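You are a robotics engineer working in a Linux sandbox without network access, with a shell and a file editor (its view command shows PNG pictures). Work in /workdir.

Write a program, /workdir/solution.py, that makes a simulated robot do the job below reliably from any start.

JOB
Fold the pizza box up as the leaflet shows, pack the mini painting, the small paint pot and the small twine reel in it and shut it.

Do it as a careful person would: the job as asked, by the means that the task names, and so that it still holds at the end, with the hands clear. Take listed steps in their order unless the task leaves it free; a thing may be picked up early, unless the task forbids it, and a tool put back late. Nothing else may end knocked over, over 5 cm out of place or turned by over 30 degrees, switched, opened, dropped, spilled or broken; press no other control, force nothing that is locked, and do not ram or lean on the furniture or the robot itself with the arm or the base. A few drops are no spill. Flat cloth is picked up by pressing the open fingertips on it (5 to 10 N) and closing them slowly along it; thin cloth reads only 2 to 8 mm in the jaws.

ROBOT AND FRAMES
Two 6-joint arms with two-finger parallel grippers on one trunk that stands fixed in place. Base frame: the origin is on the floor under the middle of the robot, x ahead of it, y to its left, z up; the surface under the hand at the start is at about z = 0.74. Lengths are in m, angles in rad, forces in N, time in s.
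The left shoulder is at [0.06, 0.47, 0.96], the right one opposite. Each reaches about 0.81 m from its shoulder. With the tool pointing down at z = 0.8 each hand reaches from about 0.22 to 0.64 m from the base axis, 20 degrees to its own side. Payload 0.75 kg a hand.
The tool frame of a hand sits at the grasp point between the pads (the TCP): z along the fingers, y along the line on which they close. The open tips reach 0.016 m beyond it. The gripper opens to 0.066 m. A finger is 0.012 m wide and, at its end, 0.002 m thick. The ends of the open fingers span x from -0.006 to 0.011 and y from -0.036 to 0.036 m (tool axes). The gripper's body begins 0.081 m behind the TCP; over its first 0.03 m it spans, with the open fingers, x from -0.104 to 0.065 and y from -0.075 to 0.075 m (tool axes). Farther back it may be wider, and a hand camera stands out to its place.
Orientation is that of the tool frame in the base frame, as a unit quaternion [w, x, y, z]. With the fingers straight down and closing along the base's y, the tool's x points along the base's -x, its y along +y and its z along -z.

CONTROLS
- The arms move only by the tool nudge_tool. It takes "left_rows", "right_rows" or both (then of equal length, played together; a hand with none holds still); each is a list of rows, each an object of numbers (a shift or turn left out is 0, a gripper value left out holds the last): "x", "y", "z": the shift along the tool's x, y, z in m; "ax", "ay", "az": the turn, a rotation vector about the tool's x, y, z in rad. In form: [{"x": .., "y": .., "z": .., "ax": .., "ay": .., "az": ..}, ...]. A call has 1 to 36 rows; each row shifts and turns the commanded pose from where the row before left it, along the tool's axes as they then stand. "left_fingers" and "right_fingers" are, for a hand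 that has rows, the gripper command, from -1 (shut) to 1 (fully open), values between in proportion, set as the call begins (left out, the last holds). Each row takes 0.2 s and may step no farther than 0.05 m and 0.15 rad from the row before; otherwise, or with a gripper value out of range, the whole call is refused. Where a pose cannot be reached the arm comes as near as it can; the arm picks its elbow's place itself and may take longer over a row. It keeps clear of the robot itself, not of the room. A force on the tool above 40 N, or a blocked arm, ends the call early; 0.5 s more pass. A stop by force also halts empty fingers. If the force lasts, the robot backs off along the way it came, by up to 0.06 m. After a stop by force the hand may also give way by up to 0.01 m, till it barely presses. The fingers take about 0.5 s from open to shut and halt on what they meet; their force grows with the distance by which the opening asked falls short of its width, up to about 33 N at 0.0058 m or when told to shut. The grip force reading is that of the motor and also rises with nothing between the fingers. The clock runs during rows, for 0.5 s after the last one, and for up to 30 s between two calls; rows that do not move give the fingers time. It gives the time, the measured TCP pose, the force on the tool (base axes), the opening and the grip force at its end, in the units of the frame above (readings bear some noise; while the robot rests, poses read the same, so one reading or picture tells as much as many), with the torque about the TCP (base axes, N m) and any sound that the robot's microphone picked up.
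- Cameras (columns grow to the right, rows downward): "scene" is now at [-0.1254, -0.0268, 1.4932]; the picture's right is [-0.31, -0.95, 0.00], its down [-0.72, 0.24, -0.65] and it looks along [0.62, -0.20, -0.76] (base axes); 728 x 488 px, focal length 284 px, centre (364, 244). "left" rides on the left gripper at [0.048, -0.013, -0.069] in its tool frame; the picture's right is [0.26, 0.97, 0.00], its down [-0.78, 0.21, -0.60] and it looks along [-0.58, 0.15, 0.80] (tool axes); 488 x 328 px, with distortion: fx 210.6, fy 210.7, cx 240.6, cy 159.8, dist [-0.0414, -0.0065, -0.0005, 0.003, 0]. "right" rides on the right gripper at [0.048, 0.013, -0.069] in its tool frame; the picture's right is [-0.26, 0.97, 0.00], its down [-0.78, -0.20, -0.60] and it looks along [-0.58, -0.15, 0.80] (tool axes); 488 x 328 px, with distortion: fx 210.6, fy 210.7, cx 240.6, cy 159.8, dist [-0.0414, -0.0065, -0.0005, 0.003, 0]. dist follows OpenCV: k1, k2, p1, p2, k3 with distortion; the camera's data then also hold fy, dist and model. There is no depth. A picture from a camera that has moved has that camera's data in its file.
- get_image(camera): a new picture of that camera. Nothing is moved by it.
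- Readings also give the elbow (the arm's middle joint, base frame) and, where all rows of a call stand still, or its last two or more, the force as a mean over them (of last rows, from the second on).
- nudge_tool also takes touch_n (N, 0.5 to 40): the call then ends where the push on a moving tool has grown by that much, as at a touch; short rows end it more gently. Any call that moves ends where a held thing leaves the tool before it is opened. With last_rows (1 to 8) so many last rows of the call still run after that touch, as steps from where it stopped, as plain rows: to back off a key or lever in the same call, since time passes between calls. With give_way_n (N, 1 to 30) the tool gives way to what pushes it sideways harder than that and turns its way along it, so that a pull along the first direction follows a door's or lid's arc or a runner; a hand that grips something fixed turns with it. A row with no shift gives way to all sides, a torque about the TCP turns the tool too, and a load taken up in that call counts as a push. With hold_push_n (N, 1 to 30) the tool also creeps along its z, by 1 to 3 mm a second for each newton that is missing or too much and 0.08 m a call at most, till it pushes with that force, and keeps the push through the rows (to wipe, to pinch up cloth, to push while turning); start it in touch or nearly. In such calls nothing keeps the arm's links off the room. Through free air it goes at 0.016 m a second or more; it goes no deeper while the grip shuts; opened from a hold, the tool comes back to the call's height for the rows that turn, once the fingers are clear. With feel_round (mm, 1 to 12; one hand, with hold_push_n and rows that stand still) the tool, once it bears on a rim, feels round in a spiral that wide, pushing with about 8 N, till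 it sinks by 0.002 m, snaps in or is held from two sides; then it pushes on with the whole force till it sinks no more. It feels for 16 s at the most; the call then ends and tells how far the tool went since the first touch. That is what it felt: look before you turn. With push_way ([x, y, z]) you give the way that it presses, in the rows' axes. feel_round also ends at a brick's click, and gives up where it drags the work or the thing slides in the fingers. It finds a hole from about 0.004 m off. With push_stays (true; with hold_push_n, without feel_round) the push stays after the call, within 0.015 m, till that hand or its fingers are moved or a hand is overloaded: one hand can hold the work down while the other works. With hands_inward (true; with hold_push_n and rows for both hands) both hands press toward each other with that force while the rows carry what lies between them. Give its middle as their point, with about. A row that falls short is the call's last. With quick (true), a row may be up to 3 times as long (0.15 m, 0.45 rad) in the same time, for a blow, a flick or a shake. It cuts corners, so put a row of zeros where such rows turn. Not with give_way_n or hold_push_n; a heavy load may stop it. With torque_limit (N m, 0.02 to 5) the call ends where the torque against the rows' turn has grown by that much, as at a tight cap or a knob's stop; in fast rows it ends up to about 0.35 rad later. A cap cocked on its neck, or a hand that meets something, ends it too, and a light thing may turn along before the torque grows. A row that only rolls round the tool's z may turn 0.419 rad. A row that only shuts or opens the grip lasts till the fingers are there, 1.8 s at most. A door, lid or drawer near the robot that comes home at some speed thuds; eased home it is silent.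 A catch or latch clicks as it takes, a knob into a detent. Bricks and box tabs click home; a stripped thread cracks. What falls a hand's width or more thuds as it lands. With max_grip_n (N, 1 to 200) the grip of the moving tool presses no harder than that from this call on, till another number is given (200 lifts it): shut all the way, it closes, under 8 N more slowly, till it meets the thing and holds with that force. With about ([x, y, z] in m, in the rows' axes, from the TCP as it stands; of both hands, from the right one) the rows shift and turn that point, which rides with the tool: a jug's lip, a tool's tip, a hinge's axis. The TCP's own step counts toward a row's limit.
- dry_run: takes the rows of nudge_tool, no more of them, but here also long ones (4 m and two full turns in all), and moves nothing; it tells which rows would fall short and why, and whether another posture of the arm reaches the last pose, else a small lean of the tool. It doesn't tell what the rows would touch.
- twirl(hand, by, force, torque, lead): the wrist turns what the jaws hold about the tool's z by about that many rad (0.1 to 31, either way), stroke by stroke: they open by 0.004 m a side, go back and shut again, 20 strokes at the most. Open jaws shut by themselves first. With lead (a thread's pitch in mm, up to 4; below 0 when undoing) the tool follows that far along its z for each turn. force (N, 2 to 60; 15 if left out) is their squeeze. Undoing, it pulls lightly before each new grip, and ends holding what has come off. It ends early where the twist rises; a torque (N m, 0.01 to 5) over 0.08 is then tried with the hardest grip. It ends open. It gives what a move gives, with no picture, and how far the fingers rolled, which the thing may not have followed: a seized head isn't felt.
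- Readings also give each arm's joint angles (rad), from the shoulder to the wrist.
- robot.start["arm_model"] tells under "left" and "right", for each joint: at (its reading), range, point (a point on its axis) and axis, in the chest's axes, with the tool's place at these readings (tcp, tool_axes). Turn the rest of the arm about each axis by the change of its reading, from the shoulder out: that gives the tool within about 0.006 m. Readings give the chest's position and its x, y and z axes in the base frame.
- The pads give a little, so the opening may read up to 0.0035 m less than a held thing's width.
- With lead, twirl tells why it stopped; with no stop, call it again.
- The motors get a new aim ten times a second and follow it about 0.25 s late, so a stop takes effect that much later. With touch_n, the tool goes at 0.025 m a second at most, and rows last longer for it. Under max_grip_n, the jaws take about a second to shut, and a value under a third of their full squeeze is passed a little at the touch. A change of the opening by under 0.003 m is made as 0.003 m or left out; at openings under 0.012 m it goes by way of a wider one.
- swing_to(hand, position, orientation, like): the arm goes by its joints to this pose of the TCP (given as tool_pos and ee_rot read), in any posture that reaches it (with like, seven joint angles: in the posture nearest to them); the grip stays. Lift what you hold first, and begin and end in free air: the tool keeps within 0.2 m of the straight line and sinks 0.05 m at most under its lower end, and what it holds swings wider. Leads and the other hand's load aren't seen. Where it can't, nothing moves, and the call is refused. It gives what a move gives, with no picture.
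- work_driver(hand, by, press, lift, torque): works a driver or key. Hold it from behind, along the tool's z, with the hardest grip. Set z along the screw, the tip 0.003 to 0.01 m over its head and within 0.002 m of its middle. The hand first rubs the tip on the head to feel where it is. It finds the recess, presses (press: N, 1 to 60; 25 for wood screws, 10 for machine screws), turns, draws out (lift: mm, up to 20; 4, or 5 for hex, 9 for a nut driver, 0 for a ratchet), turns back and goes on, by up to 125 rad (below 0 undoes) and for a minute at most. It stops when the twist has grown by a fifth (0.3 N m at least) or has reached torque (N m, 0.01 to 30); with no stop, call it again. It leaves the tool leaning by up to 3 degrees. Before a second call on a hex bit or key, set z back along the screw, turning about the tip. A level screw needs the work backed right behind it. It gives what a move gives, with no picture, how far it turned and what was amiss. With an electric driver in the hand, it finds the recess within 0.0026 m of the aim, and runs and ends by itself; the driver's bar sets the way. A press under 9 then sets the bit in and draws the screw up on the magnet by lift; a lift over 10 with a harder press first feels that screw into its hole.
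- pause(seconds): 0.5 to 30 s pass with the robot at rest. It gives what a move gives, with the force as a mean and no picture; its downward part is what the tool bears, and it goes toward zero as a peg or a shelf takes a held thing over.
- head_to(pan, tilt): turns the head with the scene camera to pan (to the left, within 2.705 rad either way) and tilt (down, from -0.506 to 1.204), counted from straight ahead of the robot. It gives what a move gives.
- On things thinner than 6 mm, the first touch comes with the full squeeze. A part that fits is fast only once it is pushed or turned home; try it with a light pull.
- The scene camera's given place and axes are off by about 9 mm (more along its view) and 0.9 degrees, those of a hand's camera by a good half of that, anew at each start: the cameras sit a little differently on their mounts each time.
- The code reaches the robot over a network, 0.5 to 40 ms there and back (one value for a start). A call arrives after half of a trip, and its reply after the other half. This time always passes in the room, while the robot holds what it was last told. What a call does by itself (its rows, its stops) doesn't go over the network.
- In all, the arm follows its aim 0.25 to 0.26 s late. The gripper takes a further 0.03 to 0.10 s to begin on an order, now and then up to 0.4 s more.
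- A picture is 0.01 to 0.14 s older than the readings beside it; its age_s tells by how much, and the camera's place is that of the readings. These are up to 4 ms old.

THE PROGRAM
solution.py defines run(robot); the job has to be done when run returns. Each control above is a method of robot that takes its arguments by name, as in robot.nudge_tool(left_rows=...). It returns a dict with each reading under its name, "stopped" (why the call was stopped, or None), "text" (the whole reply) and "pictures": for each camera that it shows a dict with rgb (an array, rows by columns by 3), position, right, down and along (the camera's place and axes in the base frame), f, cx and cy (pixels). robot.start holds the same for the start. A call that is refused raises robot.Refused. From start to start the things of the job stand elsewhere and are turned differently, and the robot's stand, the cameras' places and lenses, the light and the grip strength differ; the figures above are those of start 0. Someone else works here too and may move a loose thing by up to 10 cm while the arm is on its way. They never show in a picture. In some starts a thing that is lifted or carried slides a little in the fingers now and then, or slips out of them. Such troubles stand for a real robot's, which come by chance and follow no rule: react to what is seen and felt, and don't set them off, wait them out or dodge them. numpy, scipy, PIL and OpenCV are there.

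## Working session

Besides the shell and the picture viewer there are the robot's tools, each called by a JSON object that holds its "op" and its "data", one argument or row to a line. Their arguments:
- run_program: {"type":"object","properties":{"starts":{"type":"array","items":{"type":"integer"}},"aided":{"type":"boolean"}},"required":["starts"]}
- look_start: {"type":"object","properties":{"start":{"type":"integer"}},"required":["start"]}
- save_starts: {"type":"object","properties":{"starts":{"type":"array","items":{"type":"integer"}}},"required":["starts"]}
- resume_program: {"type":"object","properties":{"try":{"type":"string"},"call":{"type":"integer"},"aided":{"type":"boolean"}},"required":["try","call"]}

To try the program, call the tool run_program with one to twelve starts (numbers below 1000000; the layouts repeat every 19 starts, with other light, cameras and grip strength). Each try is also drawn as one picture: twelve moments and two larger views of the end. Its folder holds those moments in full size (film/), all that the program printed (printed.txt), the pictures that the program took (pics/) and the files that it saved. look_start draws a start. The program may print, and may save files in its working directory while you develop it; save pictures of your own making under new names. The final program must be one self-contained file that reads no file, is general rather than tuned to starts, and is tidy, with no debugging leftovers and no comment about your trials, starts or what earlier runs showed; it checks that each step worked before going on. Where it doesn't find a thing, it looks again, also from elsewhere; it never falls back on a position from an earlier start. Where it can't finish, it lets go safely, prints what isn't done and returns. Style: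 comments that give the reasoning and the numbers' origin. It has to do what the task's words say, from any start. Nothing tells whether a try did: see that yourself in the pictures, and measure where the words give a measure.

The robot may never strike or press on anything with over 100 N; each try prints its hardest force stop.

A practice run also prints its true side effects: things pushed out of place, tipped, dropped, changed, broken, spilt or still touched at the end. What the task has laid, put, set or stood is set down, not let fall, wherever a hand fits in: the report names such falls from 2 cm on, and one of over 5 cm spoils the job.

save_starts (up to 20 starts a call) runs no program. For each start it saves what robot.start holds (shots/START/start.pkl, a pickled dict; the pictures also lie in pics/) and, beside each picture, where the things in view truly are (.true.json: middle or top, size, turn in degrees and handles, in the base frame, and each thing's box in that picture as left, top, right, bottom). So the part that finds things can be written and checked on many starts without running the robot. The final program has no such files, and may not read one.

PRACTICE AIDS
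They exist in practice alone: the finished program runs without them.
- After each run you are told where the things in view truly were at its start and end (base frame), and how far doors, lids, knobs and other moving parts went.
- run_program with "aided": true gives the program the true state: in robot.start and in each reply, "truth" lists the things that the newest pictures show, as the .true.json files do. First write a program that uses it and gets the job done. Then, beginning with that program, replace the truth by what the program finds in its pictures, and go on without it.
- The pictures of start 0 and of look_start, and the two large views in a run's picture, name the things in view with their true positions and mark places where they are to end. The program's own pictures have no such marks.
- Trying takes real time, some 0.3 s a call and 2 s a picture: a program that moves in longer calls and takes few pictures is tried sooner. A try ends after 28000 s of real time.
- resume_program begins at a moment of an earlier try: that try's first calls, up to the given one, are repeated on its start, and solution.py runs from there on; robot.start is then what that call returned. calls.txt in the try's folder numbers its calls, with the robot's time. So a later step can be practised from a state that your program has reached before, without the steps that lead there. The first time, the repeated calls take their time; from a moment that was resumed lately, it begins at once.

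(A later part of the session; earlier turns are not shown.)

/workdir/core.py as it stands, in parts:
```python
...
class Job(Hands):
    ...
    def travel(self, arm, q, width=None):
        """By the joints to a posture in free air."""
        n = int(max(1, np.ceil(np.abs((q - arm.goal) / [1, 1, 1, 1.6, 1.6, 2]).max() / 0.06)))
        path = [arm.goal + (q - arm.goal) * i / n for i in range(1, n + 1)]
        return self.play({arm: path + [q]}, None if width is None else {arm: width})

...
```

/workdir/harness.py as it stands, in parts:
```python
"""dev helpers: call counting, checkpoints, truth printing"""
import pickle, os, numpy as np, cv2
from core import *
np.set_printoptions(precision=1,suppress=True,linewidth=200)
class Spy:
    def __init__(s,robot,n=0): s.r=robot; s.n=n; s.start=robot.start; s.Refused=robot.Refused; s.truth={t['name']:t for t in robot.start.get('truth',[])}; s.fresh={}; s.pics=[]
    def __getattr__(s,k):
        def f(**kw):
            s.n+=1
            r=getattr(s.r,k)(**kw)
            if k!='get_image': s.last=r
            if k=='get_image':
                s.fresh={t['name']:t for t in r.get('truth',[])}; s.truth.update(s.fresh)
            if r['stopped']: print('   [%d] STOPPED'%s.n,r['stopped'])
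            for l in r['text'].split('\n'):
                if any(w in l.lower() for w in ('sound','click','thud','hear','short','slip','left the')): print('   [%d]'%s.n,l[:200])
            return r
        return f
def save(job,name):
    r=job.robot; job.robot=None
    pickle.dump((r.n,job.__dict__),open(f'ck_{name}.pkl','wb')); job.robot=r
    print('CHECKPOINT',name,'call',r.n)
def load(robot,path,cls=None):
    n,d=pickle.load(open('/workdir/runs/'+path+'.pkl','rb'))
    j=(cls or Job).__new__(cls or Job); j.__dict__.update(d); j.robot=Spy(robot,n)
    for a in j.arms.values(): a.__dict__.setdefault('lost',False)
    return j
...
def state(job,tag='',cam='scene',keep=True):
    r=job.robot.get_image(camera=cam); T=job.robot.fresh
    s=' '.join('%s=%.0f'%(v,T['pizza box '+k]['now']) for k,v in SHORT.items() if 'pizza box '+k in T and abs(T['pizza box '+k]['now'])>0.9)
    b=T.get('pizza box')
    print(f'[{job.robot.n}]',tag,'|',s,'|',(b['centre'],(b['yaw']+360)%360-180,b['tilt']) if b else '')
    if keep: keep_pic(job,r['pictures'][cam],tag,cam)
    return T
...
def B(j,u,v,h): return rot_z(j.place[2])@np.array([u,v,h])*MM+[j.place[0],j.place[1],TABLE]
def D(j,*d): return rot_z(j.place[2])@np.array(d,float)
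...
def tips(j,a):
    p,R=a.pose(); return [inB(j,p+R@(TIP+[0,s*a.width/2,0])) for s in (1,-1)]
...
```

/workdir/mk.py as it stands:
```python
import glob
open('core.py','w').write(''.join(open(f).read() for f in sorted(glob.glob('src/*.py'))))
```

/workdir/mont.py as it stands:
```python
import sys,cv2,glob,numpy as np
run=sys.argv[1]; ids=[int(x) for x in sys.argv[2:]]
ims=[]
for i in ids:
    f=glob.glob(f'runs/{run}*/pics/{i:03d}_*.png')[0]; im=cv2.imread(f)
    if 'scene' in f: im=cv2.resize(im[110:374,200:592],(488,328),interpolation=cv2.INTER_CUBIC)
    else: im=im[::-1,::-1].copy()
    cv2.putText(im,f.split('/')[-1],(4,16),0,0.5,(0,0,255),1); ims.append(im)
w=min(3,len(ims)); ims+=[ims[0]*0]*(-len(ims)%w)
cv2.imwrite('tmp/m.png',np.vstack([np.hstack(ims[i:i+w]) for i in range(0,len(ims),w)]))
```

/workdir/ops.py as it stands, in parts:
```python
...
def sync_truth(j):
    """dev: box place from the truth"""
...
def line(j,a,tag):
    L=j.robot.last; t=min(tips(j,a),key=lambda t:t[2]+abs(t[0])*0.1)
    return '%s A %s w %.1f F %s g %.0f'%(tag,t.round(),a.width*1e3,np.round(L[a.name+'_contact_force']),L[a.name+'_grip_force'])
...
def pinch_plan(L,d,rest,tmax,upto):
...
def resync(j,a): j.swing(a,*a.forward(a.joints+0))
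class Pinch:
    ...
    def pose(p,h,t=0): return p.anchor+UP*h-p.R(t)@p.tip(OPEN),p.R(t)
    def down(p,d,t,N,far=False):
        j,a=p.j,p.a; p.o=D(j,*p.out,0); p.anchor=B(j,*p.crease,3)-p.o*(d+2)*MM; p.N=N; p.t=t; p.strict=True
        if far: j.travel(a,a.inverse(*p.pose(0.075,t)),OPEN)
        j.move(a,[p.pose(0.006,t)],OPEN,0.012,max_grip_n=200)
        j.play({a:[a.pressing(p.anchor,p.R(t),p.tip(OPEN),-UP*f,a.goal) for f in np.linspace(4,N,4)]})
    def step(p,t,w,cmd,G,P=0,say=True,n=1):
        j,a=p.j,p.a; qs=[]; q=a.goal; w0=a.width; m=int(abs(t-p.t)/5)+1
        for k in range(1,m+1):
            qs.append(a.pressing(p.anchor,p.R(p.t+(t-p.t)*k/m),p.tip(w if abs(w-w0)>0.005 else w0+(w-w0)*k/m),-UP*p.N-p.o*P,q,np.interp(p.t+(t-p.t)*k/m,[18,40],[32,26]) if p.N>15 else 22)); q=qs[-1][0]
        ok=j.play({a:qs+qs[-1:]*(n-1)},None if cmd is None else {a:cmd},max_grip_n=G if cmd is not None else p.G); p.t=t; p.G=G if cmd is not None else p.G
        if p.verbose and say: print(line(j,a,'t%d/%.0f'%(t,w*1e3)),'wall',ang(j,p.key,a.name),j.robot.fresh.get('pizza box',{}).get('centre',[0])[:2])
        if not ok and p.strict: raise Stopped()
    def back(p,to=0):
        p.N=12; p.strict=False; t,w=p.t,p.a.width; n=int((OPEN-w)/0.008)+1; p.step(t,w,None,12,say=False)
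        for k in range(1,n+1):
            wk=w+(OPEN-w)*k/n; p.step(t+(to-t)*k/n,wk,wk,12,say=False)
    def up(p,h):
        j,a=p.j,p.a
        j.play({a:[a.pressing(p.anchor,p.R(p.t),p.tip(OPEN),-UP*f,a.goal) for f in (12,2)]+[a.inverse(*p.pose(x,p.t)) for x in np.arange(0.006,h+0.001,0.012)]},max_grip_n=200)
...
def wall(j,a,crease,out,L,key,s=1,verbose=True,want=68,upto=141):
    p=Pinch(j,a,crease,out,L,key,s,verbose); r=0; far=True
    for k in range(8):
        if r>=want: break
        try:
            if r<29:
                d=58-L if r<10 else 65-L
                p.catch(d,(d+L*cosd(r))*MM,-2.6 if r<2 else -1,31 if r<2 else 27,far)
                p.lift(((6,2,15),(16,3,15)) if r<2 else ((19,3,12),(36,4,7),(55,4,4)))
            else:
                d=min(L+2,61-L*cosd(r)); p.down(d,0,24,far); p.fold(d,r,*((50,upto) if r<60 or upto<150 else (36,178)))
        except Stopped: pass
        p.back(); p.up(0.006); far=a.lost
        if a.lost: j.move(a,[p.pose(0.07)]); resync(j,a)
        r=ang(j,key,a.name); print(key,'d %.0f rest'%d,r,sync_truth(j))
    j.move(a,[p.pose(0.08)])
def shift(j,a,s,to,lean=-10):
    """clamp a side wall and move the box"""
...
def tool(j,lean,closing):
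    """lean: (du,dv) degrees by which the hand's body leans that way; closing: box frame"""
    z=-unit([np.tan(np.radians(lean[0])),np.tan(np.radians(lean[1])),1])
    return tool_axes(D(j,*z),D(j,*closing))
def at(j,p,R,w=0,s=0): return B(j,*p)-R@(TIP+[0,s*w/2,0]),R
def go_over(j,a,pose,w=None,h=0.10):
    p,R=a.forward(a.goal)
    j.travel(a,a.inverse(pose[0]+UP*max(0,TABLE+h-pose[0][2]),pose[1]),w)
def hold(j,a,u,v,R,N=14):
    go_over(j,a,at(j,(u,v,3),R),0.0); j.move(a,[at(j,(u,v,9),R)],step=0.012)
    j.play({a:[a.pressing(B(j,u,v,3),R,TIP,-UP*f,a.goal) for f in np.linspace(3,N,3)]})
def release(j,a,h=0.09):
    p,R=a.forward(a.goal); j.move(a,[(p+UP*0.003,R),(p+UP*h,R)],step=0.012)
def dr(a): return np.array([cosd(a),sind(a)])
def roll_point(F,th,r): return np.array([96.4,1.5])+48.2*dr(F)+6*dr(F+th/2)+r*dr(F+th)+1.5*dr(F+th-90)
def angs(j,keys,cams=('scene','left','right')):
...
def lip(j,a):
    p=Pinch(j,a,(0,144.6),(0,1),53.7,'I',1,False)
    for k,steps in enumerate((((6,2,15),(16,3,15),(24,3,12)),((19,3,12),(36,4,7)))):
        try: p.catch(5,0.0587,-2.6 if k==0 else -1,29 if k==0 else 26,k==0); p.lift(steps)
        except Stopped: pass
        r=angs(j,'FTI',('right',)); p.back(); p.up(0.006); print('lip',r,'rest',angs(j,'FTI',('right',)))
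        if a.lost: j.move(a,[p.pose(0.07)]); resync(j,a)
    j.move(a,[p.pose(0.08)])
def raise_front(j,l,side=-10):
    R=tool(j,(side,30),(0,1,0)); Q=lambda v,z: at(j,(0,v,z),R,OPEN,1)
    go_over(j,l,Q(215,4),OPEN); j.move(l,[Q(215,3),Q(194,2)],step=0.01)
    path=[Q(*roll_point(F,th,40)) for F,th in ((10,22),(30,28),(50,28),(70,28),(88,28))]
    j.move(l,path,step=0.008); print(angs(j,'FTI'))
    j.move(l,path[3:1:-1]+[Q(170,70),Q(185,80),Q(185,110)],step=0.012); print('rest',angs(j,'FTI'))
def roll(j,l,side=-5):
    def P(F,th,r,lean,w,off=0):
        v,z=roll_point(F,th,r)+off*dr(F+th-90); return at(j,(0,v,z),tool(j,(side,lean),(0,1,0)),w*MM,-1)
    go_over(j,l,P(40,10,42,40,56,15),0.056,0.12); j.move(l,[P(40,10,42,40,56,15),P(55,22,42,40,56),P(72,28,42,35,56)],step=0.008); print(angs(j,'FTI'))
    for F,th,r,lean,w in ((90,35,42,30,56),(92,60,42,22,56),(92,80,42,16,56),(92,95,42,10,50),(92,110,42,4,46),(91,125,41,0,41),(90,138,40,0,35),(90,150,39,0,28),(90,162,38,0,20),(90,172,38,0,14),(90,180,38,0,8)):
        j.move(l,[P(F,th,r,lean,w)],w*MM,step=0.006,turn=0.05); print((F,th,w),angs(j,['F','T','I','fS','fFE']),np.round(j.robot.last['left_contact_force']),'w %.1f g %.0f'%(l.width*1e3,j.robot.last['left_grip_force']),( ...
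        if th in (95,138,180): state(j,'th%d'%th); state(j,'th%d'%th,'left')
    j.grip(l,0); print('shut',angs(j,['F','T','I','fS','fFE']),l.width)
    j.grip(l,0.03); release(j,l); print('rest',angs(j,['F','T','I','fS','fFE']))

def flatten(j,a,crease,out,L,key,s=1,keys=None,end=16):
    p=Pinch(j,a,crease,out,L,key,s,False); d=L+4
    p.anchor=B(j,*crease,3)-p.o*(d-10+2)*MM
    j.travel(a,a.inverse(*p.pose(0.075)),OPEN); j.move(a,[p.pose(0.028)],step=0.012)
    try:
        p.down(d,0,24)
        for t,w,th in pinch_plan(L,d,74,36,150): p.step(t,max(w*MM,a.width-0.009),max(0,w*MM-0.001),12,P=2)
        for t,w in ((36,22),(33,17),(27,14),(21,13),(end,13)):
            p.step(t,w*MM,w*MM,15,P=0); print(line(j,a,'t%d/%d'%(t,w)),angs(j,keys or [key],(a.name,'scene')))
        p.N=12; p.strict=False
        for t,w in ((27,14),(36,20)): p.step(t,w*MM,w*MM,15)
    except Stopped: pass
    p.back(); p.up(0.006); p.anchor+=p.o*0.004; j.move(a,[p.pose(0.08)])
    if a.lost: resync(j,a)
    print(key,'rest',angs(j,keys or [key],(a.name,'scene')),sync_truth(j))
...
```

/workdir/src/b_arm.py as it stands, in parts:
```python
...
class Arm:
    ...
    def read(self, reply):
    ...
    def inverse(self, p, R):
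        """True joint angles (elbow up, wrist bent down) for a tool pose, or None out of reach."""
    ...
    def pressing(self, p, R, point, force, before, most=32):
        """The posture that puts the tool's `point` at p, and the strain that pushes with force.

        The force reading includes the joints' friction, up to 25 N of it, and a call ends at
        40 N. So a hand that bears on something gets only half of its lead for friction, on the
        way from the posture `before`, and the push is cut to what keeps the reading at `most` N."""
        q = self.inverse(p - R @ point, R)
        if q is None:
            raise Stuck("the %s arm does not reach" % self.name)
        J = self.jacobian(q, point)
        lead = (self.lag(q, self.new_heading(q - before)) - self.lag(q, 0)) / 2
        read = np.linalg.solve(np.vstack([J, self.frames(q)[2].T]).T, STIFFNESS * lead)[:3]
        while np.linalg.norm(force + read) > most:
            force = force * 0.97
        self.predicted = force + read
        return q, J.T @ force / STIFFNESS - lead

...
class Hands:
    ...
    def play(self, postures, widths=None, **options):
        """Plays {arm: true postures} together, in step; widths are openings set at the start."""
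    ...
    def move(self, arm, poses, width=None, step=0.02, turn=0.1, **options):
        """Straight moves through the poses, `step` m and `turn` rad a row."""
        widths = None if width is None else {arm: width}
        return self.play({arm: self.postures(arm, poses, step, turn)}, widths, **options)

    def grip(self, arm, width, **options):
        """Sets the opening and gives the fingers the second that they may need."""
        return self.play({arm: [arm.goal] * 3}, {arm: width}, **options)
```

{"op": "resume_program", "data": {
  "try": "040_start12",
  "call": 163,
  "aided": true
}}

```text
start 12: the program ran to its end; ended at 405 s after 140 calls; force stops 0; side effects: none; picture: runs/044_start12/film.png
truly, at the start (base frame, m): pizza box middle [0.368, -0.109, 0.741], turned 165.0 degrees; mini painting middle [0.455, 0.193, 0.752], turned -92.0 degrees; pizza box inside top [0.367, -0.11, 0.743], turned 165.0 degrees; small paint pot middle [0.365, 0.197, 0.754], turned -92.0 degrees; small twine reel middle [0.288, 0.199, 0.754], turned -92.0 degrees; pizza box right side middle [0.256, -0.079, 0.741], turned to 0.0 degrees (shut 90.0, open 0.0); pizza box right front ear middle [0.287, 0.039, 0.741], turned to -0.0 degrees (shut 90.0, open 0.0); pizza box front wall middle [0.399, 0.008, 0.741], turned to -0.0 degrees (shut 90.0, open 0.0); pizza box right back ear middle [0.226, -0.196, 0.741], turned to 0.0 degrees (shut 90.0, open 0.0); pizza box wall top middle [0.406, 0.034, 0.741], turned to -0.0 degrees (shut 90.0, open 0.0); pizza box inner wall middle [0.412, 0.06, 0.741], turned to 0.0 degrees (shut 90.0, open 0.0); pizza box back wall middle [0.337, -0.226, 0.741], turned to -0.0 degrees (shut 90.0, open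 0.0); pizza box left side middle [0.48, -0.138, 0.741], turned to 0.0 degrees (shut 90.0, open 0.0); pizza box left front ear middle [0.511, -0.02, 0.741], turned to -0.0 degrees (shut 90.0, open 0.0); pizza box left back ear middle [0.449, -0.255, 0.741], turned to 0.0 degrees (shut 90.0, open 0.0); kit tray middle [0.375, 0.196, 0.745], turned -92.0 degrees
truly, at the end (base frame, m): pizza box middle [0.378, -0.194, 0.742], turned -180.0 degrees; mini painting middle [0.455, 0.193, 0.752], turned -92.0 degrees; small paint pot middle [0.365, 0.197, 0.754], turned -92.0 degrees; small twine reel middle [0.288, 0.199, 0.754], turned -92.0 degrees; pizza box right front ear middle [0.315, -0.104, 0.766], turned to 95.7 degrees (shut 90.0, open 0.0); pizza box right side middle [0.286, -0.195, 0.766], turned to 88.2 degrees (shut 90.0, open 0.0); pizza box front wall middle [0.378, -0.074, 0.742], turned to 0.0 degrees (shut 90.0, open 0.0); pizza box wall top middle [0.377, -0.046, 0.742], turned to -0.1 degrees (shut 90.0, open 0.0); pizza box inner wall middle [0.377, -0.019, 0.741], turned to 0.1 degrees (shut 90.0, open 0.0); pizza box left front ear middle [0.445, -0.104, 0.77], turned to 96.6 degrees (shut 90.0, open 0.0); pizza box left side middle [0.474, -0.194, 0.765], turned to 79.8 degrees (shut 90.0, open 0.0); pizza box right back ear middle [0.305, -0.308, 0.766], turned to 41.9 degrees (shut 90.0, open 0.0); pizza box back wall middle [0.379, -0.315, 0.741], turned to -0.0 degrees (shut 90.0, open 0.0); pizza box left back ear middle [0.457, -0.308, 0.768], turned to 41.1 degrees (shut 90.0, open 0.0); kit tray middle [0.375, 0.196, 0.745], turned -92.0 degrees; box leaflet middle [0.643, -0.112, 0.873], turned -87.0 degrees
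truly, parts that move: pizza box right side turns from 90 (shut) to 0 (open) degrees: 0 at the start, 0 to 162.9 on the way, 88.2 at the end; pizza box right front ear turns from 90 (shut) to 0 (open) degrees: -0 at the start, -78.8 to 172 on the way, 95.7 at the end; pizza box front wall turns from 90 (shut) to 0 (open) degrees: -0 at the start, -0.2 to 0.9 on the way, 0 at the end; pizza box right back ear turns from 90 (shut) to 0 (open) degrees: 0 at the start, -78.8 to 103.8 on the way, 41.9 at the end; pizza box wall top turns from 90 (shut) to 0 (open) degrees: -0 at the start, -0.2 to -0 on the way, -0.1 at the end; pizza box inner wall turns from 90 (shut) to 0 (open) degrees: 0 at the start, 0 to 0.3 on the way, 0.1 at the end; pizza box back wall turns from 90 (shut) to 0 (open) degrees: -0 at the start, -1.1 to 0.2 on the way, -0 at the end; pizza box left side turns from 90 (shut) to 0 (open) degrees: 0 at the start, 0 to 149.4 on the way, 79.8 at the end
t36/22 A [45. -2.  5.] w 24.2 F [ 6.  2. 18.] g 7 fS=147 fFE=-23 fBE=-24
t33/17 A [45. -2.  8.] w 19.5 F [ 5. -1. 17.] g 8 fS=148 fFE=-28 fBE=-28
t27/14 A [44. -2.  8.] w 16.1 F [ 2. -2. 22.] g 8 fS=149 fFE=-29 fBE=-30
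t21/13 A [44. -2. 10.] w 15.2 F [-1. -4. 26.] g 6 fS=149 fFE=-31 fBE=-32
t16/13 A [43. -2. 11.] w 15.2 F [-3. -5. 27.] g 10 fS=149 fFE=-33 fBE=-34
fS rest fS=88 fFE=-14 fBE=-14 [ 363. -189.    1.]
t36/22 A [-43.   2.   4.] w 23.9 F [-12.  -9.  30.] g 8 nS=152 nFE=-48 nBE=-48
t33/17 A [-41.   3.   4.] w 18.9 F [-4. -3. 28.] g 5 nS=160 nFE=-76 nBE=-76
t27/14 A [-40.   4.   5.] w 16.7 F [-4. -1. 27.] g 10 nS=163 nFE=-78 nBE=-78
t21/13 A [-41.   4.   7.] w 15.2 F [-3.  1. 28.] g 9 nS=163 nFE=-79 nBE=-79
t16/13 A [-41.   4.   8.] w 14.9 F [-2.  1. 33.] g 8 nS=163 nFE=-79 nBE=-79
nS rest nS=95 nFE=-43 nBE=-43 [ 370. -190.    1.]
[232] flat | fS=88 nS=95 fFE=-14 nFE=-43 fBE=-14 nBE=-43 | ([0.37, -0.19, 0.741], 1.0, 0)
moved [ 379. -190.    0.]
[243] held | fS=88 nS=90 fFE=-14 nFE=-43 fBE=-14 nBE=-43 | ([0.379, -0.19, 0.742], 0.0, 0)
CHECKPOINT held call 243
['nBE=14 nS=90', 'nBE=103 nS=91', 'nBE=42 nS=87', 2.2, 'nBE=42 nS=90']
['fBE=11 fS=88', 'fBE=98 fS=88', 'fBE=50 fS=88', 2.5, 'fBE=41 fS=87']
['fFE=12 fS=87', 'fFE=90 fS=92', 'fFE=155 fS=83', 5.6, 'fFE=97 fS=80']
['nFE=18 nS=90', 'nFE=104 nS=92', 'nFE=146 nS=91', 6.2, 'nFE=96 nS=88']
[302] ears | fS=80 nS=88 fFE=97 nFE=96 fBE=41 nBE=42 | ([0.378, -0.194, 0.742], 0.0, 0)
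CHECKPOINT ears call 303
```

```bash
cd /workdir && python3 - <<'EOF'
s=open('ops.py').read()
i=s.index("def flatten(")
s=s[:i]+'''def flatten(j,a,crease,out,L,key,s=1,keys=None,steps=((36,22),(36,17),(33,14))):
    p=Pinch(j,a,crease,out,L,key,s,False); d=L+1
    p.anchor=B(j,*crease,3)-p.o*(d-7+2)*MM
    j.travel(a,a.inverse(*p.pose(0.075)),OPEN); j.move(a,[p.pose(0.022)],step=0.012)
    try:
        p.down(d,0,24)
        for t,w,th in pinch_plan(L,d,74,36,150): p.step(t,max(w*MM,a.width-0.009),max(0,w*MM-0.001),12,P=2)
        for t,w in steps:
            p.step(t,w*MM,w*MM,15,P=0); print(line(j,a,'t%d/%d'%(t,w)),angs(j,keys or [key],(a.name,'scene')),j.robot.fresh.get('pizza box',{}).get('centre'))
    except Stopped: pass
    p.back(); p.up(0.006); p.anchor+=p.o*0.004; j.move(a,[p.pose(0.08)])
    if a.lost: resync(j,a)
    print(key,'rest',angs(j,keys or [key],(a.name,'scene')),sync_truth(j))
def ear(j,a,s,e,key,lean=0):
    k=np.tan(np.radians(lean))*0.7
    def P(x,b,h,out=0,w=0):
        return at(j,(s*(91.7-x),e*(92.9+b+(46-h)*k),h),tool(j,(s*out,-e*lean),(e,0,0)),w,s*e)
    go_over(j,a,P(-50,10,14,0,OPEN),OPEN)
    j.move(a,[P(-50,10,14,0,OPEN),P(-36,30,13,4,OPEN),P(-12,45,12,10,OPEN)],step=0.01)
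    j.move(a,[P(10,48,12,10,0.04),P(26,38,14,10,0.04),P(30,22,18,5,0.04),P(24,4,20,0,0.04)],0.04,step=0.01); r=[angs(j,[key,key[0]+'S'],(a.name,'scene'))]
    j.move(a,[P(20,4,20,0,0.012),P(14,23,20,0,0.012)],0.012,step=0.017)
    j.move(a,[P(-28,23,20,0,0.052)],0.052,step=0.022); j.move(a,[P(-2,0,20),P(0,-30,20)],step=0.01); r+=[angs(j,[key,key[0]+'S'],(a.name,'scene'))]
    j.grip(a,0.014*(e>0),max_grip_n=10); r+=[round(a.width*1e3,1),angs(j,[key,key[0]+'S'],(a.name,'scene'))]
    j.grip(a,0.052,max_grip_n=200); j.move(a,[P(-2,22,20),P(-2,22,75)],step=0.012); r+=[angs(j,[key,key[0]+'S'],(a.name,'scene'))]
    print(r)
'''
open('ops.py','w').write(s)
EOF
cat > solution.py <<'EOF'
import sys; sys.path.insert(0,'/workdir')
from ops import *
def run(robot):
    j=load(robot,'040_start12/ck_held'); a=j.arms['right']; l=j.arms['left']
    release(j,l); j.travel(l,l.inverse(PARK['left']+[0,-0.15,0],DOWN)); print(sync_truth(j))
    flatten(j,a,(91.7,0),(1,0),47.9,'fS',1,['fS','fFE'])
    flatten(j,a,(-91.7,0),(-1,0),47.9,'nS',-1,['nS','nFE'])
    hold(j,l,0,185,tool(j,(-10,28),(-0.35,1,0))); state(j,'held'); save(j,'held')
    for s,e,key in ((-1,-1,'nBE'),(1,-1,'fBE'),(1,1,'fFE'),(-1,1,'nFE')): ear(j,a,s,e,key,20*(e>0))
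    release(j,l); j.travel(l,l.inverse(PARK['left']+[0,-0.15,0],DOWN)); state(j,'ears'); sync_truth(j); save(j,'ears')
    lip(j,a); sync_truth(j)
    hold(j,a,0,-35,tool(j,(0,-20),(-1,0,0)),20)
    raise_front(j,l); j.travel(l,l.inverse(PARK['left']+[0,-0.2,0],DOWN)); release(j,a); sync_truth(j)
    shift(j,a,-1,(0.375,-0.11,0)); hold(j,a,0,-65,tool(j,(0,-30),(1,0,0)),20); state(j,'front'); save(j,'front')
    roll(j,l); state(j,'rolled'); save(j,'rolled')
EOF
sed -i "s/if th in (95,138,180): state(j,'th%d'%th); state(j,'th%d'%th,'left')/if th in (95,138,180): keep_pic(j,j.robot.get_image(camera='scene')['pictures']['scene'],'th%d'%th,'scene')/" ops.py
```

```text
(no output)
```

{"op": "resume_program", "data": {
  "try": "040_start12",
  "call": 163,
  "aided": true
}}

```text
start 12: the simulator could not run this start; take another
```

```bash
cd /workdir && ls runs | tail -2 && ls runs/045* && cat runs/045*/printed.txt | tail -30
```

```text
044_start12
045_start12
ck_ears.pkl
ck_held.pkl
pics
printed.txt
sheet.png
solution.py
[ 381. -188.   -1.]
t36/22 A [46. -2.  6.] w 24.5 F [ 5.  2. 19.] g 8 fS=145 fFE=-20 [0.38, -0.188, 0.741]
t36/17 A [50. -1.  8.] w 19.2 F [ 6.  0. 22.] g 8 fS=147 fFE=-22 [0.38, -0.188, 0.741]
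t33/14 A [50. -2.  9.] w 17.0 F [ 6. -1. 21.] g 10 fS=148 fFE=-26 [0.379, -0.188, 0.741]
fS rest fS=85 fFE=-10 [ 375. -187.   -1.]
   [202] STOPPED stopped in row 1 (right hand): the force on the tool passed its limit at 40 N (the readings are from after the stop); the commanded pose is now the measured one
nS rest nS=78 nFE=-1 [ 388. -187.   -2.]
[217] held | fS=85 nS=78 fFE=-10 fBE=-10 | ([0.388, -0.187, 0.741], -2.0, 0)
CHECKPOINT held call 217
['nBE=114 nS=81', 'nBE=108 nS=62', 0.0, 'nBE=122 nS=89', 'nBE=71 nS=70']
['fBE=90 fS=92', 'fBE=62 fS=76', 0.0, 'fBE=50 fS=72', 'fBE=50 fS=85']
['fFE=23 fS=92', 'fFE=9 fS=74', 17.0, 'fFE=15 fS=50', 'fFE=14 fS=68']
['nFE=2 nS=91', 'nFE=0 nS=76', 14.3, 'nFE=0 nS=56', 'nFE=0 nS=62']
[272] ears | fS=68 nS=62 fFE=13 fBE=49 nBE=70 | ([0.417, -0.177, 0.742], 2.0, 0)
CHECKPOINT ears call 273
  miss 4.5 at t -2.6
```

```bash
cd /workdir && ls -l --time-style=full-iso runs/045*/printed.txt runs/045*/solution.py | cut -c30-; grep -n "while" src/*.py ops.py harness.py; python3 - <<'EOF'
s=open('/workdir/src/b_arm.py').read()
s=s.replace("""        while np.linalg.norm(force + read) > most:
            force = force * 0.97
        self.predicted = force + read
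""","""        shares = np.linspace(1, 0.3, 36)
        fits = np.linalg.norm(shares[:, None] * force + read, axis=1) <= most
        force = force * (shares[fits.argmax()] if fits.any() else shares[-1])
""")
open('/workdir/src/b_arm.py','w').write(s)
s=open('/workdir/harness.py').read()
s=s.replace("import pickle, os,","import signal, time, pickle, os,")
s=s.replace("class Spy:","""def _late(*a): raise SystemExit('WATCHDOG')
signal.signal(signal.SIGALRM,_late); T0=time.time()
def pet():
    if time.time()-T0>1500: _late()
    signal.alarm(200)
class Spy:""",1)
s=s.replace("            s.n+=1\n","            s.n+=1; pet()\n")
s=s.replace("s.r=robot; s.n=n;","pet(); s.r=robot; s.n=n;")
open('/workdir/harness.py','w').write(s)
EOF
python3 mk.py; ls runs/045*/pics | grep png | sed -n '14,34p' | tr '\n' ' '
```

```text
 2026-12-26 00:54:43.701185846 +0000 runs/045_start12/printed.txt
 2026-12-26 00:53:06.227492770 +0000 runs/045_start12/solution.py
src/b_arm.py:140:        while np.linalg.norm(force + read) > most:
src/e_job.py:34:        while len(chosen) < min(count, len(good)):
267_right.png 271_right.png 276_right.png 278_right.png 281_right.png 286_right.png 290_right.png 292_right.png 295_right.png 300_right.png 304_right.png 306_right.png 309_right.png 313_scene.png 314_scene.png 329_right.png 
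```

```bash
cd /workdir && ls runs/045*/pics | grep png | sed -n '7,14p' | tr '\n' ' '; python3 mont.py 045 $(ls runs/045*/pics | grep png | sed -n '10,15p' | cut -c1-3 | sed 's/^0*//')
```

```text
228_scene.png 248_right.png 249_scene.png 253_scene.png 257_right.png 261_right.png 264_right.png 267_right.png 
```

View /workdir/tmp/m.png

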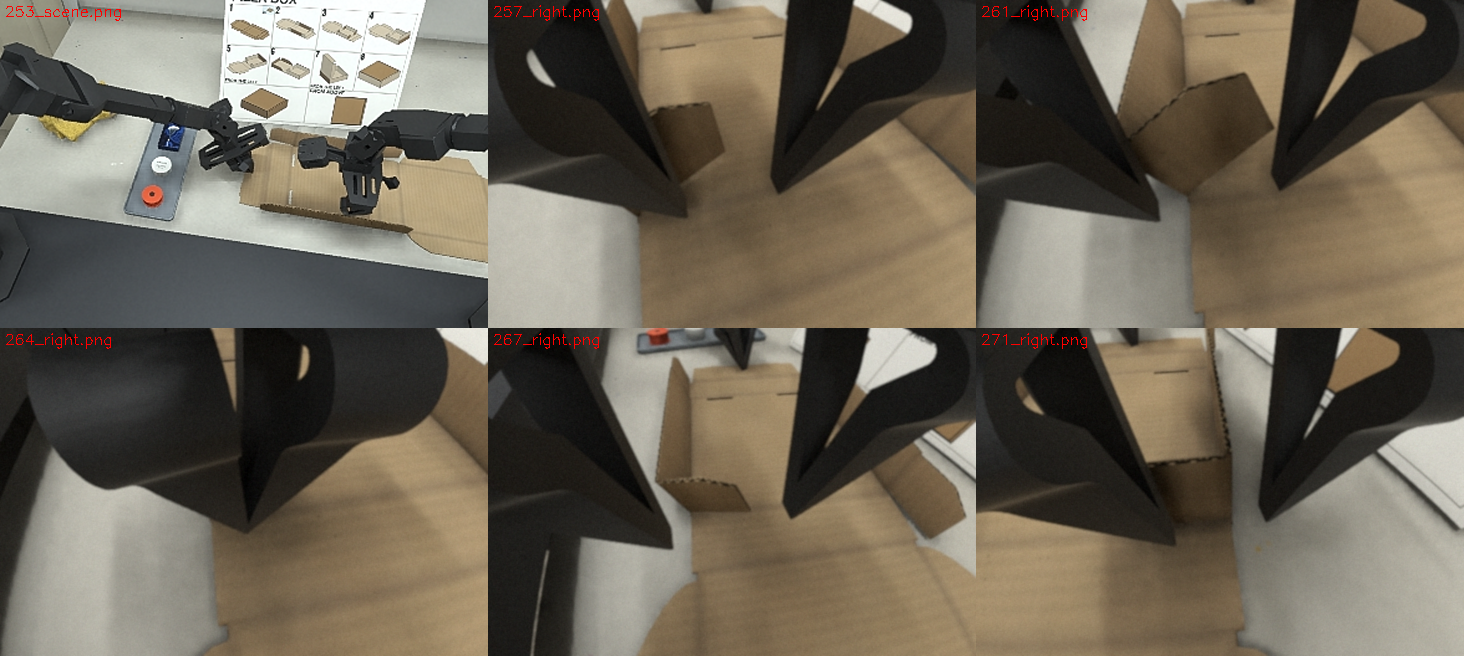

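```bash
cd /workdir && python3 - <<'EOF'
s=open('ops.py').read()
s=s.replace("np.interp(p.t+(t-p.t)*k/m,[18,40],[32,26]) if p.N>15 else 22","min(31,p.N+8)")
s=s.replace("p.down(d,0,24)\n        for t,w,th","p.down(d,0,17)\n        for t,w,th")
s=s.replace("p.step(t,w*MM,w*MM,15,P=0);","p.N=22; p.step(t,w*MM,w*MM,15,P=6);")
s=s.replace("p.down(d,0,24,far)","p.down(d,0,17,far)").replace("31 if r<2 else 27","27 if r<2 else 22").replace("29 if k==0 else 26","27 if k==0 else 22")
s=s.replace("j.move(a,[P(20,4,20,0,0.012),P(14,23,20,0,0.012)],0.012,step=0.017)","j.move(a,[P(16,4,20,0,0.026)],0.026,step=0.017); j.move(a,[P(14,4,20,0,0.012),P(12,20,20,0,0.012),P(0,21,20,0,0.012)],0.012,step=0.017)")
s=s.replace("j.move(a,[P(-28,23,20,0,0.052)],0.052,step=0.022); j.move(a,[P(-2,0,20),P(0,-30,20)],step=0.01)","j.move(a,[P(-32,21,20,0,0.056)],0.056,step=0.022); j.move(a,[P(-4,0,20),P(0,-30,20)],step=0.01)")
s=s.replace("j.grip(a,0.052,max_grip_n=200); j.move(a,[P(-2,22,20)","j.grip(a,0.056,max_grip_n=200); j.move(a,[P(-2,22,20)")
s=s.replace("    print(r)\n","    print(r,sync_truth(j))\n")
s=s.replace("def hold(j,a,u,v,R,N=14)","def hold(j,a,u,v,R,N=21)")
open('ops.py','w').write(s)
EOF
```

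```text
(no output)
```

{"op": "resume_program", "data": {
  "try": "040_start12",
  "call": 163,
  "aided": true
}}

```text
start 12: the program ran to its end; ended at 501 s after 217 calls; force stops 1, the hardest at 40 N; side effects: kit box is still touched; picture: runs/046_start12/film.png
truly, at the start (base frame, m): pizza box middle [0.368, -0.109, 0.741], turned 165.0 degrees; mini painting middle [0.455, 0.193, 0.752], turned -92.0 degrees; pizza box inside top [0.367, -0.11, 0.743], turned 165.0 degrees; small paint pot middle [0.365, 0.197, 0.754], turned -92.0 degrees; small twine reel middle [0.288, 0.199, 0.754], turned -92.0 degrees; pizza box right side middle [0.256, -0.079, 0.741], turned to 0.0 degrees (shut 90.0, open 0.0); pizza box right front ear middle [0.287, 0.039, 0.741], turned to -0.0 degrees (shut 90.0, open 0.0); pizza box front wall middle [0.399, 0.008, 0.741], turned to -0.0 degrees (shut 90.0, open 0.0); pizza box right back ear middle [0.226, -0.196, 0.741], turned to 0.0 degrees (shut 90.0, open 0.0); pizza box wall top middle [0.406, 0.034, 0.741], turned to -0.0 degrees (shut 90.0, open 0.0); pizza box inner wall middle [0.412, 0.06, 0.741], turned to 0.0 degrees (shut 90.0, open 0.0); pizza box back wall middle [0.337, -0.226, 0.741], turned to -0.0 degrees (shut 90.0, open 0.0); pizza box left side middle [0.48, -0.138, 0.741], turned to 0.0 degrees (shut 90.0, open 0.0); pizza box left front ear middle [0.511, -0.02, 0.741], turned to -0.0 degrees (shut 90.0, open 0.0); pizza box left back ear middle [0.449, -0.255, 0.741], turned to 0.0 degrees (shut 90.0, open 0.0); kit tray middle [0.375, 0.196, 0.745], turned -92.0 degrees
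truly, at the end (base frame, m): pizza box middle [0.382, -0.114, 0.741], turned 179.0 degrees; mini painting middle [0.455, 0.193, 0.752], turned -92.0 degrees; pizza box inside top [0.382, -0.115, 0.743], turned 179.0 degrees; small paint pot middle [0.365, 0.197, 0.754], turned -92.0 degrees; small twine reel middle [0.288, 0.199, 0.754], turned -92.0 degrees; pizza box back wall middle [0.38, -0.235, 0.741], turned to 0.1 degrees (shut 90.0, open 0.0); pizza box right back ear middle [0.316, -0.206, 0.766], turned to 91.0 degrees (shut 90.0, open 0.0); pizza box left back ear middle [0.451, -0.207, 0.771], turned to 91.4 degrees (shut 90.0, open 0.0); pizza box left front ear middle [0.451, -0.022, 0.771], turned to 91.4 degrees (shut 90.0, open 0.0); pizza box right front ear middle [0.321, -0.02, 0.766], turned to 89.4 degrees (shut 90.0, open 0.0); pizza box right side middle [0.29, -0.113, 0.766], turned to 89.8 degrees (shut 90.0, open 0.0); pizza box front wall middle [0.383, 0.007, 0.742], turned to 0.0 degrees (shut 90.0, open 0.0); pizza box left side middle [0.479, -0.115, 0.765], turned to 77.5 degrees (shut 90.0, open 0.0); pizza box wall top middle [0.384, 0.034, 0.742], turned to 0.1 degrees (shut 90.0, open 0.0); pizza box inner wall middle [0.384, 0.061, 0.743], turned to 2.7 degrees (shut 90.0, open 0.0); pizza box lid middle [0.379, -0.35, 0.742], turned to -0.1 degrees (shut 90.0, open 0.0)
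truly, parts that move: pizza box right side turns from 90 (shut) to 0 (open) degrees: 0 at the start, 0 to 162.2 on the way, 89.8 at the end; pizza box right front ear turns from 90 (shut) to 0 (open) degrees: -0 at the start, -78.1 to 164.4 on the way, 89.4 at the end; pizza box front wall turns from 90 (shut) to 0 (open) degrees: -0 at the start, -1.5 to 1.1 on the way, 0 at the end; pizza box right back ear turns from 90 (shut) to 0 (open) degrees: 0 at the start, -78.2 to 172 on the way, 91 at the end; pizza box wall top turns from 90 (shut) to 0 (open) degrees: -0 at the start, -0.2 to 14.9 on the way, 0.1 at the end; pizza box inner wall turns from 90 (shut) to 0 (open) degrees: 0 at the start, -0.1 to 16.9 on the way, 2.7 at the end; pizza box back wall turns from 90 (shut) to 0 (open) degrees: -0 at the start, -3.1 to 0.4 on the way, 0.1 at the end; pizza box left side turns from 90 (shut) to 0 (open) degrees: 0 at the start, 0 to 150 on the way, 77.5 at the end
376, -0.189, 0.741]
t36/17 A [45.  0.  5.] w 19.8 F [ 8. -3. 24.] g 9 fS=148 fFE=-27 [0.372, -0.188, 0.741]
t33/14 A [42.  0.  7.] w 17.0 F [ 6. -5. 23.] g 10 fS=150 fFE=-33 [0.368, -0.189, 0.741]
fS rest fS=85 fFE=-14 [ 364. -188.    2.]
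t36/22 A [-38.   3.   4.] w 24.2 F [-16.  -8.  32.] g 8 nS=149 nFE=-34 [0.373, -0.186, 0.741]
t36/17 A [-36.   3.   4.] w 18.6 F [-14.  -6.  31.] g 4 nS=159 nFE=-71 [0.375, -0.186, 0.741]
t33/14 A [-29.   4.   5.] w 16.1 F [-3.  1. 23.] g 9 nS=162 nFE=-78 [0.382, -0.186, 0.741]
nS rest nS=91 nFE=-39 [ 379. -189.    0.]
[224] held | fS=85 nS=91 fFE=-13 nFE=-39 fBE=-14 nBE=-39 | ([0.378, -0.189, 0.742], 0.0, 0)
CHECKPOINT held call 224
['nBE=112 nS=88', 'nBE=138 nS=83', 6.8, 'nBE=172 nS=91', 'nBE=92 nS=86'] [ 378.  -188.    -0.2]
['fBE=98 fS=83', 'fBE=136 fS=76', 6.8, 'fBE=172 fS=87', 'fBE=92 fS=81'] [ 378.  -187.     0.2]
['fFE=122 fS=91', 'fFE=141 fS=74', 15.2, 'fFE=165 fS=81', 'fFE=92 fS=78'] [ 378. -187.    0.]
['nFE=93 nS=88', 'nFE=146 nS=89', 12.7, 'nFE=164 nS=83', 'nFE=90 nS=82'] [ 382. -189.    2.]
[287] ears | fS=78 nS=82 fFE=92 nFE=90 fBE=92 nBE=91 | ([0.382, -0.188, 0.742], 2.0, 0)
CHECKPOINT ears call 288
  miss 3.9 at t -2.6
lip F=-0 T=15 I=17 rest F=-0 T=0 I=1
lip F=-0 T=1 I=2 rest F=-0 T=1 I=2
F=0 T=0 I=3
rest F=0 T=0 I=3
moved [ 382.  -114.    -0.7]
[345] front | fS=78 nS=90 fFE=92 nFE=90 fBE=91 nBE=91 | ([0.382, -0.114, 0.741], -1.0, 0)
CHECKPOINT front call 345
F=0 T=0 I=3
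(90, 35, 56) F=0 T=0 I=3 fS=78 fFE=92 [-6.  8.  1.] w 56.1 g 0 [ 1. -1.  1.]
(92, 60, 56) F=0 T=0 I=3 fS=78 fFE=92 [-6.  6.  2.] w 56.1 g 0 [ 2. -1.  1.]
(92, 80, 56) F=0 T=0 I=3 fS=78 fFE=91 [-6. 10.  1.] w 56.1 g 0 [ 2. -1.  0.]
(92, 95, 50) F=0 T=0 I=3 fS=78 fFE=91 [-5. 11.  2.] w 49.9 g 0 [ 2. -1.  1.]
(92, 110, 46) F=0 T=0 I=3 fS=78 fFE=91 [-7. 12.  1.] w 45.9 g 0 [-0.  0.  1.]
(91, 125, 41) F=0 T=0 I=3 fS=78 fFE=91 [-7. 13.  2.] w 40.9 g 0 [ 2. -1. -0.]
(90, 138, 35) F=0 T=0 I=3 fS=78 fFE=91 [  9. -17.  -3.] w 35.0 g 0 [ 1. -1. -1.]
(90, 150, 28) F=0 T=0 I=3 fS=78 fFE=91 [ 10. -17.  -4.] w 27.9 g 0 [-0. -0. -2.]
(90, 162, 20) F=0 T=0 I=3 fS=78 fFE=91 [  9. -16.  -4.] w 20.1 g 0 [ 0. -0. -2.]
(90, 172, 14) F=0 T=0 I=3 fS=78 fFE=91 [ 10. -16.  -4.] w 13.9 g 0 [ 1. -0. -1.]
(90, 180, 8) F=0 T=0 I=3 fS=78 fFE=91 [  9. -15.  -4.] w 8.1 g 0 [ 1. -0. -0.]
shut F=0 T=0 I=3 fS=78 fFE=91 0.0
rest F=0 T=0 I=3 fS=78 fFE=91
[380] rolled | fS=78 nS=90 fFE=91 nFE=89 fBE=91 nBE=91 I=3 | ([0.382, -0.114, 0.741], -1.0, 0)
CHECKPOINT rolled call 380
```

```bash
cd /workdir && python3 - <<'EOF'
s=open('ops.py').read()
s=s.replace("p.N=22; p.step(t,w*MM,w*MM,15,P=6);","p.N=27; p.step(t,w*MM,w*MM,15,P=5);").replace("min(31,p.N+8)","min(31,p.N+8) if P<5 else 35")
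i=s.index("def raise_front("); k=s.index("def roll(")
s=s[:i]+'''def pry(j,l,side=-10):
    R=tool(j,(side,15),(0,1,0)); pt=TIP+[0,OPEN/2,0]
    def push(v,z,fv,fz,q): return l.pressing(B(j,0,v,z),R,pt,D(j,0,fv,fz),q)
    Q=lambda v,z: at(j,(0,v,z),R,OPEN,1)
    go_over(j,l,Q(208,4),OPEN); j.move(l,[Q(208,4)],step=0.012)
    qs=[]; q=l.goal
    for e in ((206,0.6,0,-4),(202,0.6,0,-5),(198.3,0.6,-3,-5),(198.3,0.6,-7,-5),(198.3,0.6,-11,-4),(198.3,0.6,-11,0)): qs.append(push(*e,q)); q=qs[-1][0]
    j.play({l:qs}); print('pry',tips(j,l)[0],np.round(j.robot.last['left_contact_force'])); qs=[]
    for F in (2,6,11,17,23):
        v,z=roll_point(F,F*0.7,47.7); qs.append(push(v,z+0.8,*(-11*dr(F*1.3)+2.5*dr(F+90)),q)); q=qs[-1][0]
    j.play({l:qs}); print('pry',tips(j,l)[0],angs(j,'FTI'))
    j.move(l,[Q(196,35),Q(204,25),Q(212,10)],step=0.015); print('rest',angs(j,'FTI'),sync_truth(j))
def raise_front(j,l,side=-10):
    R=tool(j,(side,30),(0,1,0)); Q=lambda v,z: at(j,(0,v,z),R,OPEN,1)
    j.move(l,[Q(212,2),Q(203,1),Q(192,1.5)],step=0.007)
    path=[Q(*roll_point(F,th,40)) for F,th in ((10,15),(30,22),(50,24),(70,24),(86,24))]
    j.move(l,path,step=0.008); print(angs(j,'FTI'))
    j.move(l,path[3:1:-1]+[Q(170,70),Q(185,80),Q(185,110)],step=0.012); print('rest',angs(j,'FTI'))
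'''+s[k:]
s=s.replace("""angs(j,['F','T','I','fS','fFE']),np.round(j.robot.last['left_contact_force']),'w %.1f g %.0f'%(l.width*1e3,j.robot.last['left_grip_force'])""","""angs(j,['F','T','I','fS','fFE','nS','nFE']),np.round(j.robot.last['left_contact_force']),'w %.0f g %.0f'%(l.width*1e3,j.robot.last['left_grip_force'])""")
s=s.replace("for F,th,r,lean,w in ((90,35,42,30,56),(92,60,42,22,56),(92,80,42,16,56),(92,95,42,10,50),(92,110,42,4,46),","for F,th,r,lean,w in ((86,35,42,30,56),(86,60,42,22,56),(87,80,42,16,56),(88,95,42,10,52),(90,110,42,4,46),")
open('ops.py','w').write(s)
EOF
cat > solution.py <<'EOF'
import sys; sys.path.insert(0,'/workdir')
from ops import *
def run(robot):
    j=load(robot,'046_start12/ck_front'); a=j.arms['right']; l=j.arms['left']
    pry(j,l); raise_front(j,l); state(j,'front'); save(j,'front')
    roll(j,l); state(j,'rolled'); save(j,'rolled')
EOF
```

```text
(no output)
```

{"op": "resume_program", "data": {
  "try": "046_start12",
  "call": 345,
  "aided": true
}}

```text
start 12: the program ran to its end; ended at 522 s after 48 calls; force stops 0; side effects: kit box is still touched; picture: runs/047_start12/film.png
truly, at the start (base frame, m): pizza box middle [0.368, -0.109, 0.741], turned 165.0 degrees; mini painting middle [0.455, 0.193, 0.752], turned -92.0 degrees; pizza box inside top [0.367, -0.11, 0.743], turned 165.0 degrees; small paint pot middle [0.365, 0.197, 0.754], turned -92.0 degrees; small twine reel middle [0.288, 0.199, 0.754], turned -92.0 degrees; pizza box right side middle [0.256, -0.079, 0.741], turned to 0.0 degrees (shut 90.0, open 0.0); pizza box right front ear middle [0.287, 0.039, 0.741], turned to -0.0 degrees (shut 90.0, open 0.0); pizza box front wall middle [0.399, 0.008, 0.741],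 turned to -0.0 degrees (shut 90.0, open 0.0); pizza box right back ear middle [0.226, -0.196, 0.741], turned to 0.0 degrees (shut 90.0, open 0.0); pizza box wall top middle [0.406, 0.034, 0.741], turned to -0.0 degrees (shut 90.0, open 0.0); pizza box inner wall middle [0.412, 0.06, 0.741], turned to 0.0 degrees (shut 90.0, open 0.0); pizza box back wall middle [0.337, -0.226, 0.741], turned to -0.0 degrees (shut 90.0, open 0.0); pizza box left side middle [0.48, -0.138, 0.741], turned to 0.0 degrees (shut 90.0, open 0.0); pizza box left front ear middle [0.511, -0.02, 0.741], turned to -0.0 degrees (shut 90.0, open 0.0); pizza box left back ear middle [0.449, -0.255, 0.741], turned to 0.0 degrees (shut 90.0, open 0.0); kit tray middle [0.375, 0.196, 0.745], turned -92.0 degrees
truly, at the end (base frame, m): pizza box middle [0.389, -0.122, 0.741], turned 178.0 degrees; mini painting middle [0.455, 0.193, 0.752], turned -92.0 degrees; pizza box inside top [0.389, -0.124, 0.743], turned 178.0 degrees; small paint pot middle [0.365, 0.197, 0.754], turned -92.0 degrees; small twine reel middle [0.288, 0.199, 0.754], turned -92.0 degrees; pizza box back wall middle [0.384, -0.243, 0.742], turned to 0.2 degrees (shut 90.0, open 0.0); pizza box inner wall middle [0.393, -0.015, 0.802], turned to 32.1 degrees (shut 90.0, open 0.0); pizza box right back ear middle [0.321, -0.212, 0.765], turned to 91.0 degrees (shut 90.0, open 0.0); pizza box left back ear middle [0.452, -0.217, 0.767], turned to 91.4 degrees (shut 90.0, open 0.0); pizza box wall top middle [0.393, 0.003, 0.783], turned to 53.3 degrees (shut 90.0, open 0.0); pizza box front wall middle [0.393, -0.01, 0.761], turned to 52.1 degrees (shut 90.0, open 0.0); pizza box left front ear middle [0.456, -0.03, 0.768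], turned to 88.5 degrees (shut 90.0, open 0.0); pizza box right side middle [0.297, -0.119, 0.766], turned to 90.2 degrees (shut 90.0, open 0.0); pizza box left side middle [0.482, -0.125, 0.766], turned to 85.8 degrees (shut 90.0, open 0.0); pizza box lid middle [0.38, -0.358, 0.742], turned to -0.2 degrees (shut 90.0, open 0.0); pizza box left lid wing middle [0.486, -0.365, 0.742], turned to 0.3 degrees (shut 90.0, open 0.0)
truly, parts that move: pizza box right side turns from 90 (shut) to 0 (open) degrees: 0 at the start, 0 to 162.2 on the way, 90.2 at the end; pizza box right front ear turns from 90 (shut) to 0 (open) degrees: -0 at the start, -78.1 to 164.4 on the way, 89.4 at the end; pizza box front wall turns from 90 (shut) to 0 (open) degrees: -0 at the start, -1.5 to 91.3 on the way, 52.1 at the end; pizza box right back ear turns from 90 (shut) to 0 (open) degrees: 0 at the start, -78.2 to 172 on the way, 91 at the end; pizza box wall top turns from 90 (shut) to 0 (open) degrees: -0 at the start, -0.2 to 96.8 on the way, 53.3 at the end; pizza box inner wall turns from 90 (shut) to 0 (open) degrees: 0 at the start, -0.1 to 60.8 on the way, 32.1 at the end; pizza box back wall turns from 90 (shut) to 0 (open) degrees: -0 at the start, -0.5 to 0.4 on the way, 0.2 at the end; pizza box left side turns from 90 (shut) to 0 (open) degrees: 0 at the start, 0 to 150 on the way, 85.8 at the end
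pry [  5.1 192.6   5.8] [-4. 21.  3.]
pry [-12.4 162.5  52.5] F=30 T=12 I=13
rest F=10 T=1 I=3 [ 386. -120.   -1.]
F=89 T=7 I=9
rest F=42 T=1 I=4
[359] front | fS=78 nS=90 fFE=91 nFE=90 fBE=91 nBE=91 F=42 T=1 I=4 | ([0.386, -0.12, 0.741], -1.0, 0)
CHECKPOINT front call 359
F=82 T=4 I=5
(86, 35, 56) F=91 T=12 I=13 fS=78 fFE=92 nS=90 nFE=94 [-6. 10.  2.] w 56 g 0 [ 5.  4. -1.]
(86, 60, 56) F=91 T=32 I=16 fS=78 fFE=96 nS=89 nFE=108 [-6. 10.  3.] w 56 g 0 [5. 4. 2.]
(87, 80, 56) F=91 T=51 I=17 fS=81 fFE=101 nS=89 nFE=108 [-6. 12.  4.] w 56 g 0 [5. 3. 3.]
(88, 95, 52) F=91 T=66 I=17 fS=84 fFE=104 nS=89 nFE=106 [-7. 12.  4.] w 52 g 0 [6. 2. 4.]
(90, 110, 46) F=91 T=75 I=19 fS=87 fFE=103 nS=89 nFE=103 [-10.  18.   9.] w 47 g 1 [6. 2. 9.]
(91, 125, 41) F=91 T=71 I=29 fS=88 fFE=103 nS=89 nFE=104 [-4.  9. 13.] w 43 g 7 [ 8.  1. 16.]
(90, 138, 35) F=91 T=68 I=36 fS=88 fFE=102 nS=89 nFE=103 [ 4. -5. 11.] w 38 g 9 [ 8. -1. 21.]
(90, 150, 28) F=91 T=64 I=46 fS=88 fFE=101 nS=89 nFE=102 [-2.  6. 12.] w 31 g 10 [10. -0. 26.]
(90, 162, 20) F=91 T=67 I=54 fS=89 fFE=99 nS=90 nFE=99 [-4. 10. 13.] w 24 g 13 [12. -1. 28.]
(90, 172, 14) F=91 T=96 I=58 fS=90 fFE=91 nS=90 nFE=92 [ 6. -6. 10.] w 16 g 8 [14. -0. 22.]
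(90, 180, 8) F=90 T=97 I=61 fS=90 fFE=90 nS=90 nFE=90 [ 7. -9.  9.] w 14 g 31 [13. -2. 23.]
shut F=90 T=97 I=61 fS=90 fFE=90 0.0139
rest F=52 T=53 I=32 fS=86 fFE=88
[393] rolled | fS=86 nS=90 fFE=88 nFE=89 fBE=91 nBE=91 F=52 T=53 I=32 | ([0.389, -0.122, 0.741], -2.0, 0)
CHECKPOINT rolled call 393
```

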